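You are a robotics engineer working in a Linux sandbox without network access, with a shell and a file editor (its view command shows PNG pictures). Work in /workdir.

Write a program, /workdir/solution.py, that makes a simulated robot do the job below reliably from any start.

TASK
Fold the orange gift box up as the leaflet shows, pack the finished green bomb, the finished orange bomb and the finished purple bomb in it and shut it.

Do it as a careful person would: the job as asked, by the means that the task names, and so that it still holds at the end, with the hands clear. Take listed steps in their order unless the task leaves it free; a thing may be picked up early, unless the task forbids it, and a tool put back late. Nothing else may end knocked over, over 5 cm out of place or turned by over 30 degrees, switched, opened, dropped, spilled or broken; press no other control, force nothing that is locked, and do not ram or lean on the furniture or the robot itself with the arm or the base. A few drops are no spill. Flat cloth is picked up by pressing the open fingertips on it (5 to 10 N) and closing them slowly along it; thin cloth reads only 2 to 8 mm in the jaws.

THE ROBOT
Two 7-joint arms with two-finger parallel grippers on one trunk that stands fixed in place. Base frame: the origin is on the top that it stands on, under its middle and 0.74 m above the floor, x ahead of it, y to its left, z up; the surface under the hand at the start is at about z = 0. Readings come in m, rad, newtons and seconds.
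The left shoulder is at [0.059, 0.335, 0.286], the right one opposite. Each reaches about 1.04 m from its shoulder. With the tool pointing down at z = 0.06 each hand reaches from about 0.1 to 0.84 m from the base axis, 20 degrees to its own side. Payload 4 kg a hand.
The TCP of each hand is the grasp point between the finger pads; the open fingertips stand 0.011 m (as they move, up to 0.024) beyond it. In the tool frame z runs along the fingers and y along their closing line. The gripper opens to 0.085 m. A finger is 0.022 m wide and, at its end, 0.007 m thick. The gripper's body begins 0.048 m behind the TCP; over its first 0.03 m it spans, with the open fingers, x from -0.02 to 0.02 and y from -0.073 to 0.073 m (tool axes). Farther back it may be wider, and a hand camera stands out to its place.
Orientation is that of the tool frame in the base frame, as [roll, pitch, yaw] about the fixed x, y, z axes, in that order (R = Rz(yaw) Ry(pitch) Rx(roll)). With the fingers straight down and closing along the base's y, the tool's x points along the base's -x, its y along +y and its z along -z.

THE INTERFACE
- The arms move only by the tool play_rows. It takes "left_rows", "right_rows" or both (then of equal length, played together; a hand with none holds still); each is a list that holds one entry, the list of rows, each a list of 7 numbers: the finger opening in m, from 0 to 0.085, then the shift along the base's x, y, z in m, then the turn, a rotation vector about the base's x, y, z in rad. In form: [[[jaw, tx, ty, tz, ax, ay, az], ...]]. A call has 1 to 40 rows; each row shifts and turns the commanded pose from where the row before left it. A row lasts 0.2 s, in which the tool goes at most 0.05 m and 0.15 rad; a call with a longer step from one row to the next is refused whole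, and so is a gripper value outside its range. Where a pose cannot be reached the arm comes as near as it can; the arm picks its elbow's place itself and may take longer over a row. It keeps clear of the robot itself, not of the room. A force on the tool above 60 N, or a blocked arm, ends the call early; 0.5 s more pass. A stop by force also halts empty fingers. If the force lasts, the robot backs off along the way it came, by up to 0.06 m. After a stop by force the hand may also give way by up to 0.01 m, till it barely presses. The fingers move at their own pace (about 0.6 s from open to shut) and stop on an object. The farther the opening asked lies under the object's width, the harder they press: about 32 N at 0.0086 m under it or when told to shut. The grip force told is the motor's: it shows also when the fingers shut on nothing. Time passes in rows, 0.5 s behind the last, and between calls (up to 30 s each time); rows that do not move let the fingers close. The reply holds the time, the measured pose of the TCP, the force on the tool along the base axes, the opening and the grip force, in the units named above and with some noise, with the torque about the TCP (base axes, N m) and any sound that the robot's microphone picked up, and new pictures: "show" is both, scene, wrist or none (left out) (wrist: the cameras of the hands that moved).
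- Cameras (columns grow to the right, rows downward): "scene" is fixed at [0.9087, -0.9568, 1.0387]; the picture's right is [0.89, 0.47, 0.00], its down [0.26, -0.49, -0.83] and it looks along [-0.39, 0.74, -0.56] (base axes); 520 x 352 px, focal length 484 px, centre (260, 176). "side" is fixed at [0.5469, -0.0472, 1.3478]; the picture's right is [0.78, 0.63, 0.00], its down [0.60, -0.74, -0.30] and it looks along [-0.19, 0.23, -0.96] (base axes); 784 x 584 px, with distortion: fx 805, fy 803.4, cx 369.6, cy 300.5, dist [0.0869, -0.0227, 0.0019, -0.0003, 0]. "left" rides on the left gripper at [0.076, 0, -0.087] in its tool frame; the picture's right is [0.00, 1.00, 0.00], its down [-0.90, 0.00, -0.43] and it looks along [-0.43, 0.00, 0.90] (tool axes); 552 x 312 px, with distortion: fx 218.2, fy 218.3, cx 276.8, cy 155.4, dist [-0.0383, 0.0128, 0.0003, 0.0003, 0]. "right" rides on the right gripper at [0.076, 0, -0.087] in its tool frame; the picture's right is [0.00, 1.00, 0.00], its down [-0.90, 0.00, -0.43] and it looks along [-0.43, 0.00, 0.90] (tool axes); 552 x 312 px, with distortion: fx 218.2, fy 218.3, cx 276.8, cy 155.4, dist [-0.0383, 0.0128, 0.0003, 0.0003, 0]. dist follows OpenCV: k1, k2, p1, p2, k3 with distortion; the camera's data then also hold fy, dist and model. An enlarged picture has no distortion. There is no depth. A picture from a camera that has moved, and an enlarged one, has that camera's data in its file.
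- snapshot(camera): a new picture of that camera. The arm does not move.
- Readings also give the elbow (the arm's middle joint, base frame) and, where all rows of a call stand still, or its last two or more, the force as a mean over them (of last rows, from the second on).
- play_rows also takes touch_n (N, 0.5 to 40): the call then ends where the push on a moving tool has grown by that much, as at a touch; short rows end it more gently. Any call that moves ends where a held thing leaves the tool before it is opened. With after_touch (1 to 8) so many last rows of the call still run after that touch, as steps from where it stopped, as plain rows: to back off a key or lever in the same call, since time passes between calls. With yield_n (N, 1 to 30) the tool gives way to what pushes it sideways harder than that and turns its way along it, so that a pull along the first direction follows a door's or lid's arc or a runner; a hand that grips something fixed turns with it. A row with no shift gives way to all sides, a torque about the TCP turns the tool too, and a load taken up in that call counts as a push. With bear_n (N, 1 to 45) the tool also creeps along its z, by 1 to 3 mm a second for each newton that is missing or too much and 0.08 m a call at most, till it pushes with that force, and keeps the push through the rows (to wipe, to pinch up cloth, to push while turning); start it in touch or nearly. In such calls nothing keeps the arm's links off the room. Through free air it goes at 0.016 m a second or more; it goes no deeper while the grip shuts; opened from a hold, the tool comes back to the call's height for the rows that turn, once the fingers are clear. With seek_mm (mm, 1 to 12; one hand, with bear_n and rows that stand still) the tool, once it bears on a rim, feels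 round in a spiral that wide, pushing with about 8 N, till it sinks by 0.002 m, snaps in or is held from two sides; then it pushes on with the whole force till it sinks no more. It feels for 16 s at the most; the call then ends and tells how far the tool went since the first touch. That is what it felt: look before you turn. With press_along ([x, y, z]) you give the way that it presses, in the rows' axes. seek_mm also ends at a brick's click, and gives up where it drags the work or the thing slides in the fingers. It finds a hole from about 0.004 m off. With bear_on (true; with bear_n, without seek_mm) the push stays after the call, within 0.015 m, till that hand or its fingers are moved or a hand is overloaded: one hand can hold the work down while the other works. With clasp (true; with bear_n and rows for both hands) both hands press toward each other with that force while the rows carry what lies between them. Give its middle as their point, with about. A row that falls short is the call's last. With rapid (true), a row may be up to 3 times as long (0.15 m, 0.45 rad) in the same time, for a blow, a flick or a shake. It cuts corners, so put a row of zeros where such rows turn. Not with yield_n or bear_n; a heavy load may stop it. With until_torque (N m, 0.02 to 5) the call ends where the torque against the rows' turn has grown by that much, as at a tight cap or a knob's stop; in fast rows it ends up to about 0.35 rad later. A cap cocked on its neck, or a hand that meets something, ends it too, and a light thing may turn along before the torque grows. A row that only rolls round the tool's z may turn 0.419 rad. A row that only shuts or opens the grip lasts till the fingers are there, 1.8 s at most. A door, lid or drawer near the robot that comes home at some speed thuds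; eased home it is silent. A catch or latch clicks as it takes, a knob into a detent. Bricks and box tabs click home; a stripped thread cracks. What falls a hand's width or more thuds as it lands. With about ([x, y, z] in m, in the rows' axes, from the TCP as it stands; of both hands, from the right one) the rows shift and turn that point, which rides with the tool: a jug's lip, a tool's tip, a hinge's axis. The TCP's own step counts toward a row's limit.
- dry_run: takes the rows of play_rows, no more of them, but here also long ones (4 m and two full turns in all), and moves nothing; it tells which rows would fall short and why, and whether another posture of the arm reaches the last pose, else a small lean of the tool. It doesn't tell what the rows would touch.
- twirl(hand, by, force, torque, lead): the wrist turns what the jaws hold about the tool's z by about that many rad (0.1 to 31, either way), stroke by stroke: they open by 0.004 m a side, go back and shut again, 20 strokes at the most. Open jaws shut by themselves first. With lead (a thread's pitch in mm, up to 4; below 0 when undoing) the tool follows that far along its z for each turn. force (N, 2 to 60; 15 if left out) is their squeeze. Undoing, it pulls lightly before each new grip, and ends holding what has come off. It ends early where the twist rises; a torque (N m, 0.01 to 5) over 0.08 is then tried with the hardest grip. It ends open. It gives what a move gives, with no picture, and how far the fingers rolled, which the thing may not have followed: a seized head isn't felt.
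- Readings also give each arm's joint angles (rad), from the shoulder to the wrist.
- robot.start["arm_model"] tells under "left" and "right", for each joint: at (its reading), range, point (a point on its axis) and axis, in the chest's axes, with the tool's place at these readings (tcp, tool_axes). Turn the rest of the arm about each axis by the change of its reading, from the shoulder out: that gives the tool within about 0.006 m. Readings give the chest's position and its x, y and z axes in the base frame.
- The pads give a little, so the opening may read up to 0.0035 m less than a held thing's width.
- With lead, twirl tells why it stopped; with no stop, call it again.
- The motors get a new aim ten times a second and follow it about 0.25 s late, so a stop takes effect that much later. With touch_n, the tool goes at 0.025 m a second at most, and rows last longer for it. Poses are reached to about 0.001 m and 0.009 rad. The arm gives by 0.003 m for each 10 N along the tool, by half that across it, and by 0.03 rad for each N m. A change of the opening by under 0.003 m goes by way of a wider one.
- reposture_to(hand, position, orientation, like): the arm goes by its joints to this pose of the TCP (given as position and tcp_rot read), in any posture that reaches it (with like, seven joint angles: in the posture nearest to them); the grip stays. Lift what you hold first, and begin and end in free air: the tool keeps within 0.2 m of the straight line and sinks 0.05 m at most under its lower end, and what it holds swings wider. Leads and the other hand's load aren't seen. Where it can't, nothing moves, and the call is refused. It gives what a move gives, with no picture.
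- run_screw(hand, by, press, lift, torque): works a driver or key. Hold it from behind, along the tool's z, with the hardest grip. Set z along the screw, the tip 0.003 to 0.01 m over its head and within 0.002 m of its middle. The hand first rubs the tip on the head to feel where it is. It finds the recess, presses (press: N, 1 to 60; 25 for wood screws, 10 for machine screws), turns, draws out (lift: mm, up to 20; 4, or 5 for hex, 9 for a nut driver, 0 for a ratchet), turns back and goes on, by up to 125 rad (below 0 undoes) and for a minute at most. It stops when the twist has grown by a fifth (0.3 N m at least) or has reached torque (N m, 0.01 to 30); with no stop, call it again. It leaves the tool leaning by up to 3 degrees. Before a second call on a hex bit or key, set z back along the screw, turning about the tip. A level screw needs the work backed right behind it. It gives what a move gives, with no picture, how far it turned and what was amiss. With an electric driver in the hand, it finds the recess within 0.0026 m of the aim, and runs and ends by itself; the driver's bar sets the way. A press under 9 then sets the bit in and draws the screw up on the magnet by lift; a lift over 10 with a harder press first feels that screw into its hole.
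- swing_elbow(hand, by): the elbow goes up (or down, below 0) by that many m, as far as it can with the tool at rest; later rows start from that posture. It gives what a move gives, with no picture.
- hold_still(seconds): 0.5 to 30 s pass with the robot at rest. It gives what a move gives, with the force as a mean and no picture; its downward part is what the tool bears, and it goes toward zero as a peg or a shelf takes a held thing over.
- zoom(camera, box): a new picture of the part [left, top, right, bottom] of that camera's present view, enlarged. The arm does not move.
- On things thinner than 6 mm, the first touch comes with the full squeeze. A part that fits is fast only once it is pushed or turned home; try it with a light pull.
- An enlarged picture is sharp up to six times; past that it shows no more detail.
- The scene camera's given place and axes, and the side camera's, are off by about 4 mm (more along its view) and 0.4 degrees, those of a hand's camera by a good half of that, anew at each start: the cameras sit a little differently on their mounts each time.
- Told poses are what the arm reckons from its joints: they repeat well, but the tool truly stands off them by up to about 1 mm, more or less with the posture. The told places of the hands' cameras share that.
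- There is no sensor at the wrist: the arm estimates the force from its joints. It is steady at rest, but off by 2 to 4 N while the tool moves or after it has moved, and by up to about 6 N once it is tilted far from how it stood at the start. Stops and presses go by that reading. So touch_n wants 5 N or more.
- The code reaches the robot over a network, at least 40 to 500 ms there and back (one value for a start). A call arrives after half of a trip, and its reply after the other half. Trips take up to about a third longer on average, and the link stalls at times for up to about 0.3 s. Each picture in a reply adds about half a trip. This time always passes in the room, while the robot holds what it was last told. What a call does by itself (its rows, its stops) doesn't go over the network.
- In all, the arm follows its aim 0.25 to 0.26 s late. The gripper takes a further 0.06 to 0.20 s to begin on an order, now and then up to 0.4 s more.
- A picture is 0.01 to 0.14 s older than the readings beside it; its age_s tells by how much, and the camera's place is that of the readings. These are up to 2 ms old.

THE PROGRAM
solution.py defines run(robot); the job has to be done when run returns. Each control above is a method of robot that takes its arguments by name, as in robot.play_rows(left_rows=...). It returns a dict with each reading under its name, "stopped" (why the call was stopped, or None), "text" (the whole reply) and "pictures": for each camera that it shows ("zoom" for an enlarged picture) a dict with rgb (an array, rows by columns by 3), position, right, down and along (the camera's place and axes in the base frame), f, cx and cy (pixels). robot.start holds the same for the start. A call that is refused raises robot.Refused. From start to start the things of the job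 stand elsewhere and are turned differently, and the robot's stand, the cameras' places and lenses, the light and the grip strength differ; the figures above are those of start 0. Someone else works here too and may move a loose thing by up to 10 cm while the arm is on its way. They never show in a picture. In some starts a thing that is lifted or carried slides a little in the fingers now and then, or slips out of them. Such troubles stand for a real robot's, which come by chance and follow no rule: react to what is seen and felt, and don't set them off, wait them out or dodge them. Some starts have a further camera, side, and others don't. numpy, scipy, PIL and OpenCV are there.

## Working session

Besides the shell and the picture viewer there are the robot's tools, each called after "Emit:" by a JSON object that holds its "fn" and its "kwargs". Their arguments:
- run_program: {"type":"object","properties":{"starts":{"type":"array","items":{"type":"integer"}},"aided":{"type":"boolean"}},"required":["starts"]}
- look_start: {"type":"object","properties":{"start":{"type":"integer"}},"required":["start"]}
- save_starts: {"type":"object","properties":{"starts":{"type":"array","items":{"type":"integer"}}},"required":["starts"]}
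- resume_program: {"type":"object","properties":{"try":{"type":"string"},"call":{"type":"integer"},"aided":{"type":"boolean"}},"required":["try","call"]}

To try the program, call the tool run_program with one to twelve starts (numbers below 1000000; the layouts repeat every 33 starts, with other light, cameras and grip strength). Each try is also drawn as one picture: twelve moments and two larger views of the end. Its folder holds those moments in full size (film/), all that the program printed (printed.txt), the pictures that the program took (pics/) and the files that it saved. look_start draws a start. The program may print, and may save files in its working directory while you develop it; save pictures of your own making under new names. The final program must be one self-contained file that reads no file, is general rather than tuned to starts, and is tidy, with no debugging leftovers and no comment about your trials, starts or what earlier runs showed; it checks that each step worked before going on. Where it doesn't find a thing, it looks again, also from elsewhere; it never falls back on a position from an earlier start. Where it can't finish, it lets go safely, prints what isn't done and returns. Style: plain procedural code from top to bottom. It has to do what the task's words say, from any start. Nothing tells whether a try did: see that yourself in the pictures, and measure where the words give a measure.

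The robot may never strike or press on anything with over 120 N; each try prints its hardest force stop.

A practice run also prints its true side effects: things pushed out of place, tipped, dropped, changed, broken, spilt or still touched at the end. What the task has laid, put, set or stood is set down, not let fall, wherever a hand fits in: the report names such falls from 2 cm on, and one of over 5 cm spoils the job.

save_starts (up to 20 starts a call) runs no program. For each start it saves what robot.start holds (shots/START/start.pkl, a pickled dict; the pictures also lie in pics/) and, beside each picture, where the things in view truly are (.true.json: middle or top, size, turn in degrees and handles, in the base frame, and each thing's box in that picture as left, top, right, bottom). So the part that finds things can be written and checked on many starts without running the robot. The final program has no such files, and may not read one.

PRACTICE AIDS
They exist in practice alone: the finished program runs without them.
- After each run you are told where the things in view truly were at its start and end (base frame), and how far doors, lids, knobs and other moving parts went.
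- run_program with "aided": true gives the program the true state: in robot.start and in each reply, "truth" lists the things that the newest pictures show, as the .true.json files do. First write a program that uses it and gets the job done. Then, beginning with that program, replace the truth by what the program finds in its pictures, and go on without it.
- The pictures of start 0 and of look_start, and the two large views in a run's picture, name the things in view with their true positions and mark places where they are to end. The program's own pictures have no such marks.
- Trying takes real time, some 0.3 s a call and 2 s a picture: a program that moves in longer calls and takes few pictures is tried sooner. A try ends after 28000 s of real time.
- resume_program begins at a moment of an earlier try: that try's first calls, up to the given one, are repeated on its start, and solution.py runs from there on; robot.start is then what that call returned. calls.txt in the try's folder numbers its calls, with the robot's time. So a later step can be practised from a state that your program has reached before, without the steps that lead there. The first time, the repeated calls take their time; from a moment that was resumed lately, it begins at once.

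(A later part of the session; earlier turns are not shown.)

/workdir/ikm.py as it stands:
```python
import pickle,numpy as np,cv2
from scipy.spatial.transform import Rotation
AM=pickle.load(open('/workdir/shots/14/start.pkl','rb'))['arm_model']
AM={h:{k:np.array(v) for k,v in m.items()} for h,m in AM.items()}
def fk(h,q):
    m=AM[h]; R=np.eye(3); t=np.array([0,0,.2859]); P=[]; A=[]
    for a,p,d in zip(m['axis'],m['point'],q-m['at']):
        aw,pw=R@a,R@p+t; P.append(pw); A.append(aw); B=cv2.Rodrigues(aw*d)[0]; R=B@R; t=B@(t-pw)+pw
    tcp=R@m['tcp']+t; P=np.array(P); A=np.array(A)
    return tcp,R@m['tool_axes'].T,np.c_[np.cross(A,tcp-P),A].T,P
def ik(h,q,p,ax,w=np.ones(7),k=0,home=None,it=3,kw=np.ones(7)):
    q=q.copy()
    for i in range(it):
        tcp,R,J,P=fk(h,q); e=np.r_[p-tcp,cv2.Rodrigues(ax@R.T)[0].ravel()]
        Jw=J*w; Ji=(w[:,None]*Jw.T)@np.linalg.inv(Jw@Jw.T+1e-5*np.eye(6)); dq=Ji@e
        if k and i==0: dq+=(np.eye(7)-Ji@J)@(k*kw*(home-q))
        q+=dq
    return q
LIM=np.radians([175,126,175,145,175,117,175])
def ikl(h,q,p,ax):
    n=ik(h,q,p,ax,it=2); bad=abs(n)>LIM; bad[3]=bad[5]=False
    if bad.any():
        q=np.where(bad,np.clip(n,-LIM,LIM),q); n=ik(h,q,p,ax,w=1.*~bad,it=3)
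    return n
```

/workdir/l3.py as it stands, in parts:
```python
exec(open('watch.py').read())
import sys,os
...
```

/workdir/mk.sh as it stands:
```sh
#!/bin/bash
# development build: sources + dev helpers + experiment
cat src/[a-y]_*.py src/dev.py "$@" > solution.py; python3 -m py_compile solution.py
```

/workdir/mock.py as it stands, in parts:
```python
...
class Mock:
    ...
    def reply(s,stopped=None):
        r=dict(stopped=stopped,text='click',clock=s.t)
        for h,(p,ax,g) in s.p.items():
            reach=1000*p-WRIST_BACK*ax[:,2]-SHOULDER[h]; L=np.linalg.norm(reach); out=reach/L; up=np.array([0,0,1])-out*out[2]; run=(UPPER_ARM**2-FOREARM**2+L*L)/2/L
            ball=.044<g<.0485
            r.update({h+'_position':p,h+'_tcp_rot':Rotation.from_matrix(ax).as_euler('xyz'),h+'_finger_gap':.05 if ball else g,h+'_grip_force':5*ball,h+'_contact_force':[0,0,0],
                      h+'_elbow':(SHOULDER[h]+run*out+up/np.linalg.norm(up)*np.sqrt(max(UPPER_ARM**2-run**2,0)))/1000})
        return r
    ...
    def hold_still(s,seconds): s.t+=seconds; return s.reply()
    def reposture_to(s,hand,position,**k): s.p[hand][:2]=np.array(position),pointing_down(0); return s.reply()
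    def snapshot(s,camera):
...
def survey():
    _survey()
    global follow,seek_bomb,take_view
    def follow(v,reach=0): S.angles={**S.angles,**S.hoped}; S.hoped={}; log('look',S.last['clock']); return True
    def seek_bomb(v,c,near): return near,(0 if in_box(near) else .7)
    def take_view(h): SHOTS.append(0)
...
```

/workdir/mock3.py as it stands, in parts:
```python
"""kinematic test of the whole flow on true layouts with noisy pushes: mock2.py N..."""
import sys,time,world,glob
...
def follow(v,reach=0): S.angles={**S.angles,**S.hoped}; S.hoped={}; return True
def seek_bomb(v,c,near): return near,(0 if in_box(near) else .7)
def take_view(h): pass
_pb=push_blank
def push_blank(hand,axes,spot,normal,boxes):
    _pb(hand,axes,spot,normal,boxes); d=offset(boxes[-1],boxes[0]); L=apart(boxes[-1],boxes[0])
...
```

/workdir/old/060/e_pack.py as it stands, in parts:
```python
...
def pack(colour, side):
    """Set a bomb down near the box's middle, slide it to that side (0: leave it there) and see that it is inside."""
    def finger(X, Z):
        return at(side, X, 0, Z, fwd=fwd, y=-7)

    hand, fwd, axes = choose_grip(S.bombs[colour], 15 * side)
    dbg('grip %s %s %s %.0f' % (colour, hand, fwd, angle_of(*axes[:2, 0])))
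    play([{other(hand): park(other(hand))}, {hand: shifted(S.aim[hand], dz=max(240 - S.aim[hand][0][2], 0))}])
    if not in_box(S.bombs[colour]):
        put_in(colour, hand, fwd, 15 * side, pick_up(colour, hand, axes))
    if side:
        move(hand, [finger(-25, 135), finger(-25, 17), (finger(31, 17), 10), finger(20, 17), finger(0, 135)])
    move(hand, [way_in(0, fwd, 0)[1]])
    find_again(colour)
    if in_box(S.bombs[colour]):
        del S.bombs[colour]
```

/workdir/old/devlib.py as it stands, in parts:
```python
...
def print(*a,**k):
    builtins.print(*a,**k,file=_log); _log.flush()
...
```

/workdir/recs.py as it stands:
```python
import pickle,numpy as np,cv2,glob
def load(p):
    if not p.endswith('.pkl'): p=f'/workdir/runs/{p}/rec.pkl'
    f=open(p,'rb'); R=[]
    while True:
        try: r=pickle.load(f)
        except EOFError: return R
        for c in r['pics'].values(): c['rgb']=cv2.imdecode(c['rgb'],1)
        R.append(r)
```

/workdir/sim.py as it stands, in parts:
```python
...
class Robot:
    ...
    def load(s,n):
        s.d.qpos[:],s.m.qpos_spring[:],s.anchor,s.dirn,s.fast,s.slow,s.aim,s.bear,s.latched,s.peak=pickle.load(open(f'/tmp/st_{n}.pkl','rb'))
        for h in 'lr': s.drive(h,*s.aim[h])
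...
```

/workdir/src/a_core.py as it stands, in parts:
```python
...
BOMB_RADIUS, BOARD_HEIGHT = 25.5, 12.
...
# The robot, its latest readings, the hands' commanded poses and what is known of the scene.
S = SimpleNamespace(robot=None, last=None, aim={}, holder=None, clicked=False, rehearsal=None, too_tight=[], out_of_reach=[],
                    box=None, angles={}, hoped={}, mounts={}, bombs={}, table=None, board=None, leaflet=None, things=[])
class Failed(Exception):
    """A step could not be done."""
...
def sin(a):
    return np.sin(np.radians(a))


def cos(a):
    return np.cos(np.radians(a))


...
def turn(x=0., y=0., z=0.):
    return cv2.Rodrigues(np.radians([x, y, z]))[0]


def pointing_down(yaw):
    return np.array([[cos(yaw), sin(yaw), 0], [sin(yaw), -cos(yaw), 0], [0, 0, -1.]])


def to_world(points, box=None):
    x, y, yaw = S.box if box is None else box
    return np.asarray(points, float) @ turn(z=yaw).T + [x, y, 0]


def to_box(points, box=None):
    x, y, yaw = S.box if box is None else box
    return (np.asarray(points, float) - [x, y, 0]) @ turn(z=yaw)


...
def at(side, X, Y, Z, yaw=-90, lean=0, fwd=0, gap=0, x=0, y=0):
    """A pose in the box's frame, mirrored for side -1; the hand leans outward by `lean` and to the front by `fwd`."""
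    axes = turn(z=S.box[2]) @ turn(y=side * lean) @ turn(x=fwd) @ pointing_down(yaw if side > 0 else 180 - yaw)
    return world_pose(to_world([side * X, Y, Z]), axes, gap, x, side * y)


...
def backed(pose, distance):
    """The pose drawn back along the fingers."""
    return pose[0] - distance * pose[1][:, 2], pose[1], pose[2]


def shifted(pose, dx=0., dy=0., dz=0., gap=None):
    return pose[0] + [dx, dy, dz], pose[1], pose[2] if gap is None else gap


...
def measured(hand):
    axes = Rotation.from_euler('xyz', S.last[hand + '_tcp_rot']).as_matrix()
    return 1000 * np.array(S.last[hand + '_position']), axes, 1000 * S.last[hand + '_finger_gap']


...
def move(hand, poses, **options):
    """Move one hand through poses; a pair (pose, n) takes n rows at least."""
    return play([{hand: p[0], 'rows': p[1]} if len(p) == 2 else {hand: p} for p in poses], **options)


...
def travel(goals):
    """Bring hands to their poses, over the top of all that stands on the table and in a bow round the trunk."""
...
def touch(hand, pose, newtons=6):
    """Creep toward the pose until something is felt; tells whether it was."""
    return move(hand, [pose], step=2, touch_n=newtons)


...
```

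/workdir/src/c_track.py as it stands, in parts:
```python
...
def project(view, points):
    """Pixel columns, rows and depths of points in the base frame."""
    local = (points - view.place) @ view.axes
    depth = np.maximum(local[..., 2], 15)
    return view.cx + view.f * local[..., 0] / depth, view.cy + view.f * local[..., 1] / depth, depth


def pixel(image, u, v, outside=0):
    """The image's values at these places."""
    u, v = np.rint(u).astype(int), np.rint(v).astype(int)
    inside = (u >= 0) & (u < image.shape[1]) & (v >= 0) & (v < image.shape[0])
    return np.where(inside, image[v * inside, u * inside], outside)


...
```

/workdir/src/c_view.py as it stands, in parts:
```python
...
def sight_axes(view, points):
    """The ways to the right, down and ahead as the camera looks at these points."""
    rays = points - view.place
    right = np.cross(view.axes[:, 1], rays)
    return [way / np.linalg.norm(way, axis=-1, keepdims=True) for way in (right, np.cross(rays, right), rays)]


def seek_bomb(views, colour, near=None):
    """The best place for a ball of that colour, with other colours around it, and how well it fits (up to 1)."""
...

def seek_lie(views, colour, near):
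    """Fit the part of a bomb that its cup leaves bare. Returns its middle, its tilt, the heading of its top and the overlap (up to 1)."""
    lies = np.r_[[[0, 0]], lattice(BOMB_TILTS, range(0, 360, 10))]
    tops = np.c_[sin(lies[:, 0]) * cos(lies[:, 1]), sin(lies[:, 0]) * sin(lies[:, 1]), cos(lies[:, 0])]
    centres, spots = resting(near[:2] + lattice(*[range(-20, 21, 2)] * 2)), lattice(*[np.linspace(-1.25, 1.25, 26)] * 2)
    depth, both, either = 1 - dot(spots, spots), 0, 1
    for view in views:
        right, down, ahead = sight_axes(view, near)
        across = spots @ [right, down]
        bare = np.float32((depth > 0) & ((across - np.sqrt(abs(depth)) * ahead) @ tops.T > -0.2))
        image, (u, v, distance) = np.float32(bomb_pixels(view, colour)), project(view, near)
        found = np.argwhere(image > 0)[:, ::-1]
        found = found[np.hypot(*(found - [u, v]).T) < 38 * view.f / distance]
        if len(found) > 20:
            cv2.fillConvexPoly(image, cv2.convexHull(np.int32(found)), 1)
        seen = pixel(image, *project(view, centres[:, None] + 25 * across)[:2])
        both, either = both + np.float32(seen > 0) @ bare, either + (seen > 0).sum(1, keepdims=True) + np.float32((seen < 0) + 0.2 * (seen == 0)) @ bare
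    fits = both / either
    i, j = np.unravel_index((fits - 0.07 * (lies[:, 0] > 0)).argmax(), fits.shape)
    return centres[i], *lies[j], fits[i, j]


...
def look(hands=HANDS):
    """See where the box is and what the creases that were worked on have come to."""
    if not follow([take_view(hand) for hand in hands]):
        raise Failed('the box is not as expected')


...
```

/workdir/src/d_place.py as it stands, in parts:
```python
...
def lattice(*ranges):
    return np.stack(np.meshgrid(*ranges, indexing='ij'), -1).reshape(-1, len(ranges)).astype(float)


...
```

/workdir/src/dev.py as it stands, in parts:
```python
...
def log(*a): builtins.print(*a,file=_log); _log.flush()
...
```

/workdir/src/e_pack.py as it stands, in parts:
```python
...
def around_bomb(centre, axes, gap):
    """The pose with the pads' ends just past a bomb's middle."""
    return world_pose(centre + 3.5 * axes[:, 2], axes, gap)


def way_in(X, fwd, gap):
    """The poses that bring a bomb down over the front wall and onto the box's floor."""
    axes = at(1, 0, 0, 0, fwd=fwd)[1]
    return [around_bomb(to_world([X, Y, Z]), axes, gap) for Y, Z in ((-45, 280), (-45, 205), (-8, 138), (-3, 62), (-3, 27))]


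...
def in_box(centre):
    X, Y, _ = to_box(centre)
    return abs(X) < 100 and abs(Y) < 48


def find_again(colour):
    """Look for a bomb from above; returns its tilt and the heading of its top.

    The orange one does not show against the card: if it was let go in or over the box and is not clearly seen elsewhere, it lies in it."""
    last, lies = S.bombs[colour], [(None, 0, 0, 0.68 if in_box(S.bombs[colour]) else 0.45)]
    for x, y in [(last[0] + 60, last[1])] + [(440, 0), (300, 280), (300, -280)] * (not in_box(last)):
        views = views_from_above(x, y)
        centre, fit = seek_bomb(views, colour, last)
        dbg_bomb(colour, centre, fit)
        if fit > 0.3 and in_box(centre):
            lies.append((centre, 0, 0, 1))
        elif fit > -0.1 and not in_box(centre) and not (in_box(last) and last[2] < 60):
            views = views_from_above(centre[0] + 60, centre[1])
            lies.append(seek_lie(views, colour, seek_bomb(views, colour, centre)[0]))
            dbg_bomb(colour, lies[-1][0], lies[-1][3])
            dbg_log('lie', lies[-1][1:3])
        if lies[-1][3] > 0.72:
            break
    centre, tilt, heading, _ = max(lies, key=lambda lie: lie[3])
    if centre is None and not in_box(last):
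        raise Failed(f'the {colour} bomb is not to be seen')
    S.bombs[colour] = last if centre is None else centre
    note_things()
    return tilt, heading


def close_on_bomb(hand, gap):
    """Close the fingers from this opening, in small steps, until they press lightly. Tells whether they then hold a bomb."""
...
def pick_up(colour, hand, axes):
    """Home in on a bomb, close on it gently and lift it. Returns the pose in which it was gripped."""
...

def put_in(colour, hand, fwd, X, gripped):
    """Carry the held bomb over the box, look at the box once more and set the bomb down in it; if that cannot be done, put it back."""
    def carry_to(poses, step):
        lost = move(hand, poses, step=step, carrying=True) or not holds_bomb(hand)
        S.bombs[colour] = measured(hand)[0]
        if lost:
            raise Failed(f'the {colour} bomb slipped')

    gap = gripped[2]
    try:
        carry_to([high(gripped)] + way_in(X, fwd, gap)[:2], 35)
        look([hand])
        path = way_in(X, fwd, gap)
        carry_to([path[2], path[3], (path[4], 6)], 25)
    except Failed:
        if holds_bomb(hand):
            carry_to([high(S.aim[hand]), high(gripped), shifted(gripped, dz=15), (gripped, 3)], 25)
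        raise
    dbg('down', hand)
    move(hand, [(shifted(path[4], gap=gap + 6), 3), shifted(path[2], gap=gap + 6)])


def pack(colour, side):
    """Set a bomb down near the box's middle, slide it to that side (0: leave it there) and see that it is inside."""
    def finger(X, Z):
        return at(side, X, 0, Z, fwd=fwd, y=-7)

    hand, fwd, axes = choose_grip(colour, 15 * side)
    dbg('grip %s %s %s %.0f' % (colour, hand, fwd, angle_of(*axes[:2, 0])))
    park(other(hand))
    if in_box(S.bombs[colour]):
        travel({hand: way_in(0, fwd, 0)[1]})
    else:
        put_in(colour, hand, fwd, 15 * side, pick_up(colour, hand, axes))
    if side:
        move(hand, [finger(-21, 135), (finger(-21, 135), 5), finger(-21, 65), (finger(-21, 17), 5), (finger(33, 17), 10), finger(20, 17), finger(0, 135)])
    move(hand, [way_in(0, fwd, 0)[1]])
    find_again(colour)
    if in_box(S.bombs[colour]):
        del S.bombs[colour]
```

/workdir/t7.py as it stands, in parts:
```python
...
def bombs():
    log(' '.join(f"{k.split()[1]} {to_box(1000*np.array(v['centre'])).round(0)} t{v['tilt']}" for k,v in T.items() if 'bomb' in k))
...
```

```bash
cd /workdir && python3 - <<'E'
def sub(f,a,b):
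    s=open(f).read(); assert s.count(a)==1,(f,a); open(f,'w').write(s.replace(a,b))
sub('src/c_view.py','''def seek_lie(views, colour, near):''','''def seek_orange_in_box(views):
    """Tell a ball of the card's own colour by its shading and its white eyes. Returns its middle and a full fit, or None."""
    centres, total = to_world(lattice(range(-76, 77, 2), range(-26, 27, 2), [BOMB_RADIUS + 2])), 0
    rings = BOMB_RADIUS * np.array([[[[share * cos(a), share * sin(a)]] for a in range(0, 360, 12)] for share in (0.3, 0.6, 0.8, 0.92, 1.08)])
    for view in views:
        (right, down, _), (red, green, blue) = sight_axes(view, centres), np.moveaxis(view.colour, -1, 0)
        u, v, _ = project(view, centres + rings[..., :1] * right + rings[..., 1:] * down)
        shade, hue = (pixel(np.where(view.card > 0, image, np.nan), u, v, np.nan) for image in (view.shade, green / red))
        cues = [0.6 * abs(shade[3] - shade[4]).clip(0, 0.25), 0.43 * (shade[1] - shade[3]).clip(-0.2, 0.25),
                0.35 * (shade[2] - shade[4]).clip(-0.2, 0.3), (hue[4] - hue[2]).clip(-0.05, 0.05)]
        white = pixel((blue > 0.6 * red) & (green > 0.7 * red) & (green < 1.2 * red) & (red > 0.5), u, v)
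        total += (np.nansum(cues, 0).mean(0) + 0.3 * white[:3].mean((0, 1)).clip(0, 0.1) - 0.17 * white[4].mean(0)) / len(views)
    return (centres[total.argmax()], 1) if total.max() > 0.15 else None


def seek_lie(views, colour, near):''')
sub('src/e_pack.py','''    The orange one does not show against the card: if it was let go in or over the box and is not clearly seen elsewhere, it lies in it."""''',
'''    The orange one hardly shows against the card: if it was let go in or over the box and is not clearly seen elsewhere, it lies in it."""''')
sub('src/e_pack.py','''        centre, fit = seek_bomb(views, colour, last)
        dbg_bomb''','''        centre, fit = seek_bomb(views, colour, last)
        if colour == 'orange' and fit < 0.45:
            centre, fit = seek_orange_in_box(views) or (centre, fit)
        dbg_bomb''')
sub('src/e_pack.py','''def put_in(colour, hand, fwd, X, gripped):''','''def lift_from_box(colour, hand, fwd):
    """Grip a bomb that has fallen into the box, the hand leaning away from the nearer end wall, and lift it out. Returns the grip's pose."""
    centre = S.bombs[colour]
    pose = around_bomb(centre, at(1, 0, 0, 0, lean=-0.4 * to_box(centre)[0], fwd=fwd)[1], 62)
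    move(hand, [backed(pose, 110), backed(pose, 35)])
    if touch(hand, pose, 9) and measured(hand)[0][2] > pose[0][2] + 3 or not close_on_bomb(hand, 55):
        raise Failed(f'the {colour} bomb was not gripped in the box')
    gripped = S.aim[hand]
    if move(hand, [(backed(gripped, 15), 3), backed(gripped, 110), way_in(0, fwd, gripped[2])[1]], carrying=True):
        raise Failed(f'the {colour} bomb slipped')
    return gripped


def put_in(colour, hand, fwd, X, gripped):''')
sub('src/e_pack.py','''        S.bombs[colour] = measured(hand)[0]
        if lost:''','''        S.bombs[colour], S.regrips = measured(hand)[0], 2 * lost
        if lost:''')
sub('src/e_pack.py','''        look([hand])
        path =''','''        look([hand])
        dbg_drop(colour, hand, carry_to)
        path =''')
sub('src/e_pack.py','''    """Set a bomb down near the box's middle, slide it to that side (0: leave it there) and see that it is inside."""''',
'''    """Set a bomb down near the box's middle, slide it to that side (0: leave it there) and see that it is inside.

    One that has fallen in by itself is taken up again and set down properly, if the fingers fit around it."""''')
sub('src/e_pack.py','''    if in_box(S.bombs[colour]):
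        travel({hand: way_in(0, fwd, 0)[1]})
    else:
        put_in(colour, hand, fwd, 15 * side, pick_up(colour, hand, axes))
''','''    if not in_box(S.bombs[colour]):
        put_in(colour, hand, fwd, 15 * side, pick_up(colour, hand, axes))
    else:
        travel({hand: way_in(0, fwd, 0)[1]})
        if S.regrips and S.bombs[colour][2] < 60 and abs(to_box(S.bombs[colour])[0]) < 64:
            S.regrips -= 1
            put_in(colour, hand, fwd, 15 * side, lift_from_box(colour, hand, fwd))
''')
sub('src/a_core.py',"clicked=False, rehearsal=None,","clicked=False, regrips=0, rehearsal=None,")
open('watch.py','a').write('''DROP=[]
def dbg_drop(colour,hand,carry_to):
    if not DROP:
        DROP.append(('green','orange','purple','orange')[int(S.last['clock'])%4] if S.last['clock']<DROP_BEFORE else None)
    if DROP[0]==colour:
        DROP[0]=None; log('TEST DROP',colour)
        move(hand,[shifted(S.aim[hand],*(turn(z=S.box[2])@[0,14,0]))]); move(hand,[(shifted(S.aim[hand],gap=60),4)]); carry_to([(S.aim[hand],2)],25)
DROP_BEFORE=1330
''')
E
./mk.sh watch.py; cat > vb11.py <<'E'
from vb import *
import pickle
D=pickle.load(open('/tmp/or.pkl','rb')); E=[]; N=0
for run,i,inside,tb,b,box,vs in D[::2]:
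    S.box=box
    for v in vs: v.colour=np.float32(v.colour)
    f=seek_orange_in_box(vs)
    if inside: E.append(np.linalg.norm((f[0]-tb)[:2]) if f else 99)
    else: N+=bool(f)
print(np.sort(E).round(),N)
E
python3 vb11.py & (python3 mock.py 057_start46 | tail -3); wait; grep -n "slipp\|STOP\|bomb orange" runs/065_start165/log.txt | cut -c1-200
```

```text
[ 0.  0.  0.  0.  0.  0.  0.  0.  1.  1.  1.  1.  1.  1.  1.  1.  1.  1.  1.  1.  1.  1.  1.  1.  2.  2.  2.  2.  2.  2.  2.  2.  2.  2.  2.  2.  2.  2.  2.  2.  2.  2.  2.  2.  2.  2.  2.  2.  2.  2.  2.  2.  2.  3.
  3.  3.  3.  3.  3.  3.  3.  3.  3.  3.  3.  3.  3.  3.  3.  3.  3.  3.  3.  3.  3.  3.  3.  3.  4.  4.  4.  4.  4.  4.  5.  5.  5.  5.  5.  5.  5.  6. 99. 99. 99.] 0
105:  STOP stopped in row 4 (right hand): the held thing left the tool; the commanded pose is now the measured one 
126:  #92 bomb orange 0.78 [242.  572.   37.5] err [ 2.  -2.  -0.5]
127:  #93 bomb orange 0.78 [241.  573.   37.5] err [ 1.  -1.  -0.5]
134:  STOP stopped in row 23 (left hand): the held thing left the tool; the commanded pose is now the measured one 
135:FAILED packing the orange bomb: the orange bomb slipped  [403 107 87] BW=91 FW=90 L=-28 LBE=90 LFE=90 LIW=94 LLW=101 LOW=90 LWT=86 RBE=90 RFE=90 RIW=88 RLW=101 ROW=90 RWT=92 TF=46
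138:  #97 bomb orange 0.03 [ 141.  -424.    25.5] err [-249.  -493.    -3.5]
139:  #99 bomb orange 0.61 [ 142.  -442.    25.5] err [-248.  -511.    -3.5]
142:  #101 bomb orange -0.07 [ 139.  -424.    25.5] err [-243.  -472.    -3.5]
143:  #103 bomb orange 0.61 [ 138.  -437.    25.5] err [-244.  -485.    -3.5]
Traceback (most recent call last):
  File "/workdir/mock.py", line 39, in <module>
    t=time.time(); run(Mock()); print('cpu',time.time()-t,'clock',S.last['clock'],'pictures',len(SHOTS))
                   ~~~^^^^^^^^
  File "<string>", line 2066, in run
  File "/workdir/mock.py", line 34, in survey
    _survey()
    ~~~~~~~^^
  File "<string>", line 874, in survey
  File "<string>", line 862, in views_from_above
  File "<string>", line 255, in travel
  File "<string>", line 227, in untwist
KeyError: 'left_joint angles'
```

```bash
cd /workdir && python3 - <<'E'
s=open('mock.py').read()
s=s.replace("h+'_contact_force':[0,0,0],","h+'_contact_force':[0,0,0],h+'_joint angles':[0,0,1. if s.t<30 else 0,1,0,1,0],")
s=s.replace("def reposture_to(s,hand,position,**k): s.p[hand][:2]=np.array(position),pointing_down(0); return s.reply()","def reposture_to(s,hand,position,orientation=(np.pi,0,0),**k): s.p[hand][:2]=np.array(position),Rotation.from_euler('xyz',orientation).as_matrix(); return s.reply()")
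open('mock.py','w').write(s)
open('watch.py','a').write('''class CutOff(BaseException): pass
_note=dbg_note
def dbg_note(r):
    if r.get('clock',0)>1800 and not T.get('cut'): T['cut']={}; T['cut']={'x':1}; raise CutOff
    return _note(r)
_run=run
def run(robot):
    try: _run(robot)
    except CutOff: log('CUT OFF'); print('cut off')
''')
E
./mk.sh watch.py; python3 mock.py 057_start46 | tail -3; grep -n "DROP\|FAILED\|untwist" log.txt | head; grep -c . log.txt; tail -30 log.txt | cut -c1-150
```

```text
Trouble in packing the green bomb: the green bomb slipped
5:  untwisted left [ 0.   0.  57.3 57.3  0.  57.3  0. ] [ 0.   0.  57.3 57.3  0.  57.3  0. ]
8:  untwisted right [ 0.   0.  57.3 57.3  0.  57.3  0. ] [ 0.   0.  57.3 57.3  0.  57.3  0. ]
12:  untwisted left [ 0.   0.  57.3 57.3  0.  57.3  0. ] [ 0.   0.  57.3 57.3  0.  57.3  0. ]
15:  untwisted right [ 0.   0.  57.3 57.3  0.  57.3  0. ] [ 0.   0.  57.3 57.3  0.  57.3  0. ]
26:  untwisted left [ 0.   0.  57.3 57.3  0.  57.3  0. ] [ 0.   0.  57.3 57.3  0.  57.3  0. ]
30:  untwisted right [ 0.   0.  57.3 57.3  0.  57.3  0. ] [ 0.   0.  57.3 57.3  0.  57.3  0. ]
38:  untwisted left [ 0.   0.  57.3 57.3  0.  57.3  0. ] [ 0.   0.   0.  57.3  0.  57.3  0. ]
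371:TEST DROP green
375:FAILED packing the green bomb: the green bomb slipped  
433
  SOUND click
  SOUND click
  SOUND click
  SOUND click
  #104 bomb orange 0.70 [310.  316.   37.5] err 
  SOUND click
  #105 bomb orange 0.70 [310.  316.   37.5] err 
  SOUND click
  SOUND click
  SOUND click
closed 0 at 53.4 r [428 67 33] F[0 0 0] g53 
  SOUND click
closed 0 at 52.3 r [428 67 33] F[0 0 0] g52 
  SOUND click
closed 0 at 51.2 r [428 67 33] F[0 0 0] g51 
  SOUND click
closed 0 at 50.1 r [429 67 33] F[0 0 0] g50 
  SOUND click
closed 0 at 49.0 r [429 67 33] F[0 0 0] g49 
  SOUND click
closed 5 at 47.9 r [429 67 33] F[0 0 0] g50 
  SOUND click
  SOUND click
look 833.5000000000007
  SOUND click
down r [-15 -2 24] F[0 0 0] g50 
  SOUND click
  SOUND click
  SOUND click
  SOUND clickTraceback (most recent call last):
  File "/workdir/mock.py", line 39, in <module>
    t=time.time(); run(Mock()); print('cpu',time.time()-t,'clock',S.last['clock'],'pictures',len(SHOTS))
                   ~~~^^^^^^^^
  File "<string>", line 2168, in run
  File "<string>", line 2072, in run
  File "<string>", line 2033, in pack_bombs
  File "<string>", line 1865, in until
  File "<string>", line 2031, in attempt
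  File "<string>", line 1750, in pack
  File "<string>", line 1604, in find_again
  File "<string>", line 795, in seek_orange_in_box
  File "<string>", line 764, in sight_axes
AttributeError: 'NoneType' object has no attribute 'place'
```

```bash
cd /workdir && python3 - <<'E'
s=open('mock.py').read()
s=s.replace("global follow,seek_bomb,take_view","global follow,seek_bomb,take_view,seek_orange_in_box\n    def seek_orange_in_box(v): return None")
s=s.replace("def seek_bomb(v,c,near): return near,(0 if in_box(near) else .7)","def seek_bomb(v,c,near): return (to_world([30,5,27]),.7*(c!='orange')) if in_box(near) else (near,.7)")
open('mock.py','w').write(s)
for f in('mock2.py','mock3.py'):
    s=open(f).read(); open(f,'w').write(s.replace("def take_view(h): pass","def take_view(h): pass\ndef seek_orange_in_box(v): return None\nDROP_BEFORE=0"))
E
python3 mock.py 057_start46 | tail -3; grep -v SOUND log.txt | grep -A40 "TEST DROP" | cut -c1-120
```

```text
Trouble in packing the green bomb: the green bomb slipped
The box is folded, packed and shut.
cpu 33.871854305267334 clock 987.900000000001 pictures 124
TEST DROP green
FAILED packing the green bomb: the green bomb slipped  
look 783.1000000000006
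== packing the green bomb  
  #99 bomb green 0.70 [395.7 -76.4  27. ] err 
grip green right 0 3  
closed 0 at 53.9 r [31 5 22] F[0 0 0] g54 
closed 0 at 52.8 r [31 5 22] F[0 0 0] g53 
closed 0 at 51.7 r [31 5 21] F[0 0 0] g52 
closed 0 at 50.6 r [31 5 21] F[0 0 0] g51 
closed 0 at 49.5 r [31 5 21] F[0 0 0] g49 
closed 5 at 48.4 r [31 5 21] F[0 0 0] g50 
look 808.0000000000007
down r [15 -3 24] F[0 0 0] g50 
  #102 bomb green 0.70 [395.7 -76.4  27. ] err 
== packing the green bomb  
look 829.5000000000007
grip orange right 20 -76  
  #105 bomb orange 0.70 [310.  316.   37.5] err 
  #106 bomb orange 0.70 [310.  316.   37.5] err 
closed 0 at 53.4 r [428 67 33] F[0 0 0] g53 
closed 0 at 52.3 r [428 67 33] F[0 0 0] g52 
closed 0 at 51.2 r [428 67 33] F[0 0 0] g51 
closed 0 at 50.1 r [429 67 33] F[0 0 0] g50 
closed 0 at 49.0 r [429 67 33] F[0 0 0] g49 
closed 5 at 47.9 r [429 67 33] F[0 0 0] g50 
look 856.2000000000008
down r [-15 -2 24] F[0 0 0] g50 
  #109 bomb orange 0.00 [395.7 -76.4  27. ] err 
== packing the orange bomb  
look 877.900000000001
grip purple left 0 3  
  #112 bomb purple 0.70 [308.  228.   37.5] err 
  #113 bomb purple 0.70 [308.  228.   37.5] err 
closed 0 at 53.4 l [339 74 33] F[0 0 0] g53 
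closed 0 at 52.3 l [339 74 33] F[0 0 0] g52 
closed 0 at 51.2 l [339 74 33] F[0 0 0] g51 
closed 0 at 50.1 l [339 74 33] F[0 0 0] g50 
closed 0 at 49.0 l [339 74 32] F[0 0 0] g49 
closed 5 at 47.9 l [339 74 33] F[0 0 0] g50 
look 903.2000000000011
```

```bash
cd /workdir && mkdir -p old/src_066 && cp src/*.py watch.py old/src_066/ && ./mk.sh watch.py
```

```text
(no output)
```

Emit:
{"fn": "run_program", "kwargs": {"starts": [175,187,179,190,193,195,165,166,170,176,185,192], "aided": true}}

```text
start 175: the program ran to its end; ended at 1446 s after 549 calls; force stops 0; side effects: gift orange was dropped, not set down; finished orange bomb was let fall 18 cm into its place; picture: runs/066_start175/film.png
truly, at the start (base frame, m): orange gift box middle [0.182, -0.135, 0.001], turned 119.0 degrees; finished green bomb middle [0.196, 0.302, 0.038], turned -166.0 degrees; orange gift box inside top [0.178, -0.137, 0.003], turned 119.0 degrees; finished orange bomb middle [0.202, 0.212, 0.038], turned 172.0 degrees; finished purple bomb middle [0.207, 0.122, 0.038], turned -171.0 degrees; orange gift box left front ear middle [0.317, -0.204, 0.001], turned to -0.0 degrees (shut 90.0, open 0.0); orange gift box front wall middle [0.256, -0.093, 0.001], turned to 0.0 degrees (shut 90.0, open 0.0); orange gift box left outer wall middle [0.251, -0.258, 0.001], turned to -0.0 degrees (shut 90.0, open 0.0); orange gift box left wall top middle [0.269, -0.29, 0.001], turned to -0.0 degrees (shut 90.0, open 0.0); orange gift box left inner wall middle [0.287, -0.322, 0.001], turned to -0.0 degrees (shut 90.0, open 0.0); orange gift box right front ear middle [0.193, 0.017, 0.001], turned to -0.0 degrees (shut 90.0, open 0.0); orange gift box left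 back ear middle [0.171, -0.286, 0.001], turned to 0.0 degrees (shut 90.0, open 0.0)
truly, at the end (base frame, m): orange gift box middle [0.285, -0.225, 0.001], turned 69.0 degrees; finished green bomb middle [0.308, -0.168, 0.029], turned -130.0 degrees; orange gift box inside top [0.282, -0.224, 0.003], turned 69.0 degrees; finished orange bomb middle [0.282, -0.288, 0.029], turned -157.0 degrees; finished purple bomb middle [0.287, -0.228, 0.029], turned -171.0 degrees; orange gift box right wall top middle [0.323, -0.128, 0.07], turned to 86.7 degrees (shut 90.0, open 0.0); orange gift box left wall top middle [0.248, -0.323, 0.07], turned to 88.9 degrees (shut 90.0, open 0.0); orange gift box right front ear middle [0.35, -0.138, 0.034], turned to 89.5 degrees (shut 90.0, open 0.0); orange gift box right lid wing middle [0.319, -0.133, 0.042], turned to 89.2 degrees (shut 90.0, open 0.0); orange gift box right outer wall middle [0.324, -0.125, 0.036], turned to 89.6 degrees (shut 90.0, open 0.0); orange gift box left front ear middle [0.274, -0.333, 0.034], turned to 89.5 degrees (shut 90.0, open 0.0); orange gift box left lid wing middle [0.248, -0.315, 0.042], turned to 89.2 degrees (shut 90.0, open 0.0); orange gift box right inner wall middle [0.322, -0.131, 0.037], turned to 92.7 degrees (shut 90.0, open 0.0); orange gift box left outer wall middle [0.247, -0.325, 0.036], turned to 89.6 degrees (shut 90.0, open 0.0); orange gift box left inner wall middle [0.249, -0.319, 0.036], turned to 90.5 degrees (shut 90.0, open 0.0); orange gift box right back ear middle [0.296, -0.118, 0.034], turned to 89.5 degrees (shut 90.0, open 0.0)
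truly, parts that move: orange gift box left front ear turns from 90 (shut) to 0 (open) degrees: -0 at the start, -27.6 to 162.6 on the way, 89.5 at the end; orange gift box front wall turns from 90 (shut) to 0 (open) degrees: 0 at the start, 0 to 150 on the way, 89.9 at the end; orange gift box left outer wall turns from 90 (shut) to 0 (open) degrees: -0 at the start, -0.1 to 90.4 on the way, 89.6 at the end; orange gift box left wall top turns from 90 (shut) to 0 (open) degrees: -0 at the start, -0 to 100.4 on the way, 88.9 at the end; orange gift box left inner wall turns from 90 (shut) to 0 (open) degrees: -0 at the start, -0.2 to 108.6 on the way, 90.5 at the end; orange gift box right front ear turns from 90 (shut) to 0 (open) degrees: -0 at the start, -27.6 to 159.1 on the way, 89.5 at the end; orange gift box left back ear turns from 90 (shut) to 0 (open) degrees: 0 at the start, -43.9 to 154.7 on the way, 89.5 at the end; orange gift box left lid wing turns from 90 (shut) to 0 (open) degrees: 0 at the start, 0 to 171.9 on the way, 89.2 at the end
Trouble in packing the orange bomb: the orange bomb slipped
The box is folded, packed and shut.

start 187: the program ran to its end; ended at 1238 s after 484 calls; force stops 0; side effects: gift green was dropped, not set down; finished green bomb was let fall 16 cm into its place; picture: runs/066_start187/film.png
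truly, at the start (base frame, m): orange gift box middle [0.247, -0.147, 0.001], turned 120.0 degrees; finished green bomb middle [0.221, 0.326, 0.038], turned -171.0 degrees; orange gift box inside top [0.244, -0.149, 0.003], turned 120.0 degrees; finished orange bomb middle [0.22, 0.236, 0.038], turned 167.0 degrees; finished purple bomb middle [0.219, 0.146, 0.038], turned -176.0 degrees; orange gift box front wall middle [0.32, -0.104, 0.001], turned to 0.0 degrees (shut 90.0, open 0.0); orange gift box left front ear middle [0.384, -0.214, 0.001], turned to -0.0 degrees (shut 90.0, open 0.0); orange gift box right front ear middle [0.255, 0.005, 0.001], turned to -0.0 degrees (shut 90.0, open 0.0); gift board middle [0.22, 0.236, 0.006], turned 179.0 degrees; orange gift box left outer wall middle [0.319, -0.269, 0.001], turned to -0.0 degrees (shut 90.0, open 0.0); orange gift box right outer wall middle [0.175, -0.025, 0.001], turned to -0.0 degrees (shut 90.0, open 0.0); orange gift box left wall top middle [0.337, -0.301, 0.001], turned to -0.0 degrees (shut 90.0, open 0.0); orange gift box back wall middle [0.173, -0.19, 0.001], turned to -0.0 degrees (shut 90.0, open 0.0); orange gift box right wall top middle [0.157, 0.007, 0.001], turned to -0.0 degrees (shut 90.0, open 0.0); orange gift box left inner wall middle [0.356, -0.332, 0.001], turned to -0.0 degrees (shut 90.0, open 0.0); orange gift box left back ear middle [0.239, -0.299, 0.001], turned to 0.0 degrees (shut 90.0, open 0.0)
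truly, at the end (base frame, m): orange gift box middle [0.288, -0.227, 0.001], turned 66.0 degrees; finished green bomb middle [0.304, -0.173, 0.03], turned -170.0 degrees; orange gift box inside top [0.284, -0.225, 0.003], turned 66.0 degrees; finished orange bomb middle [0.252, -0.286, 0.029], turned 175.0 degrees; finished purple bomb middle [0.292, -0.229, 0.029], turned -179.0 degrees; orange gift box right wall top middle [0.33, -0.132, 0.07], turned to 90.8 degrees (shut 90.0, open 0.0); orange gift box left wall top middle [0.245, -0.322, 0.07], turned to 90.4 degrees (shut 90.0, open 0.0); orange gift box left front ear middle [0.271, -0.334, 0.034], turned to 89.5 degrees (shut 90.0, open 0.0); orange gift box right front ear middle [0.357, -0.144, 0.034], turned to 89.5 degrees (shut 90.0, open 0.0); orange gift box right outer wall middle [0.332, -0.129, 0.036], turned to 89.6 degrees (shut 90.0, open 0.0); orange gift box left lid wing middle [0.246, -0.315, 0.042], turned to 89.2 degrees (shut 90.0, open 0.0); orange gift box right lid wing middle [0.324, -0.142, 0.043], turned to 99.6 degrees (shut 90.0, open 0.0); orange gift box left outer wall middle [0.243, -0.325, 0.036], turned to 89.6 degrees (shut 90.0, open 0.0); orange gift box right inner wall middle [0.329, -0.135, 0.036], turned to 88.6 degrees (shut 90.0, open 0.0); orange gift box left inner wall middle [0.246, -0.319, 0.036], turned to 89.0 degrees (shut 90.0, open 0.0); orange gift box right back ear middle [0.305, -0.12, 0.034], turned to 89.5 degrees (shut 90.0, open 0.0)
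truly, parts that move: orange gift box front wall turns from 90 (shut) to 0 (open) degrees: 0 at the start, 0 to 148.9 on the way, 89.3 at the end; orange gift box left front ear turns from 90 (shut) to 0 (open) degrees: -0 at the start, -25.3 to 162.4 on the way, 89.5 at the end; orange gift box right front ear turns from 90 (shut) to 0 (open) degrees: -0 at the start, -25.3 to 160.3 on the way, 89.5 at the end; orange gift box left outer wall turns from 90 (shut) to 0 (open) degrees: -0 at the start, -0.1 to 90.4 on the way, 89.6 at the end; orange gift box right outer wall turns from 90 (shut) to 0 (open) degrees: -0 at the start, -0 to 90.4 on the way, 89.6 at the end; orange gift box left wall top turns from 90 (shut) to 0 (open) degrees: -0 at the start, -1.1 to 100.8 on the way, 90.4 at the end; orange gift box back wall turns from 90 (shut) to 0 (open) degrees: -0 at the start, -0 to 150.2 on the way, 91 at the end; orange gift box right wall top turns from 90 (shut) to 0 (open) degrees: -0 at the start, -0.1 to 100.8 on the way, 90.8 at the end
Trouble in packing the green bomb: the green bomb slipped
The box is folded, packed and shut.

start 179: the program ran to its end; ended at 1386 s after 501 calls; force stops 0; side effects: none; picture: runs/066_start179/film.png
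truly, at the start (base frame, m): orange gift box middle [0.204, -0.101, 0.001], turned 58.0 degrees; finished green bomb middle [0.392, 0.2, 0.038], turned -130.0 degrees; orange gift box inside top [0.201, -0.099, 0.003], turned 58.0 degrees; finished orange bomb middle [0.451, 0.131, 0.038], turned -152.0 degrees; finished purple bomb middle [0.509, 0.063, 0.038], turned -135.0 degrees; gift board middle [0.451, 0.131, 0.006], turned -140.0 degrees; orange gift box right inner wall middle [0.32, 0.081, 0.001], turned to -0.0 degrees (shut 90.0, open 0.0); orange gift box right wall top middle [0.3, 0.05, 0.001], turned to -0.0 degrees (shut 90.0, open 0.0); orange gift box right outer wall middle [0.28, 0.019, 0.001], turned to -0.0 degrees (shut 90.0, open 0.0); orange gift box right front ear middle [0.343, -0.039, 0.001], turned to -0.0 degrees (shut 90.0, open 0.0); orange gift box front wall middle [0.276, -0.146, 0.001], turned to 0.0 degrees (shut 90.0, open 0.0); orange gift box right back ear middle [0.201, 0.051, 0.001], turned to 0.0 degrees (shut 90.0, open 0.0); orange gift box left front ear middle [0.207, -0.253, 0.001], turned to -0.0 degrees (shut 90.0, open 0.0); orange gift box right lid wing middle [0.127, 0.094, 0.001], turned to 0.0 degrees (shut 90.0, open 0.0)
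truly, at the end (base frame, m): orange gift box middle [0.273, 0.321, 0.001], turned 69.0 degrees; finished green bomb middle [0.392, 0.2, 0.038], turned -130.0 degrees; orange gift box inside top [0.27, 0.322, 0.003], turned 69.0 degrees; finished orange bomb middle [0.451, 0.131, 0.038], turned -152.0 degrees; finished purple bomb middle [0.509, 0.063, 0.038], turned -135.0 degrees; orange gift box tuck flap middle [0.219, 0.341, 0.2], turned to 0.4 degrees (shut 90.0, open 0.0); orange gift box lid middle [0.222, 0.34, 0.12], turned to 0.2 degrees (shut 90.0, open 0.0); orange gift box right lid wing middle [0.265, 0.455, 0.119], turned to 0.2 degrees (shut 90.0, open 0.0); orange gift box right wall top middle [0.311, 0.418, 0.07], turned to 90.8 degrees (shut 90.0, open 0.0); orange gift box front wall middle [0.322, 0.302, 0.035], turned to 88.6 degrees (shut 90.0, open 0.0); orange gift box right front ear middle [0.338, 0.408, 0.034], turned to 89.4 degrees (shut 90.0, open 0.0); orange gift box left lid wing middle [0.178, 0.226, 0.119], turned to 0.3 degrees (shut 90.0, open 0.0); orange gift box right inner wall middle [0.309, 0.415, 0.036], turned to 88.6 degrees (shut 90.0, open 0.0); orange gift box right outer wall middle [0.312, 0.421, 0.036], turned to 89.6 degrees (shut 90.0, open 0.0); orange gift box right back ear middle [0.283, 0.429, 0.035], turned to 89.4 degrees (shut 90.0, open 0.0); orange gift box back wall middle [0.224, 0.339, 0.036], turned to 88.0 degrees (shut 90.0, open 0.0)
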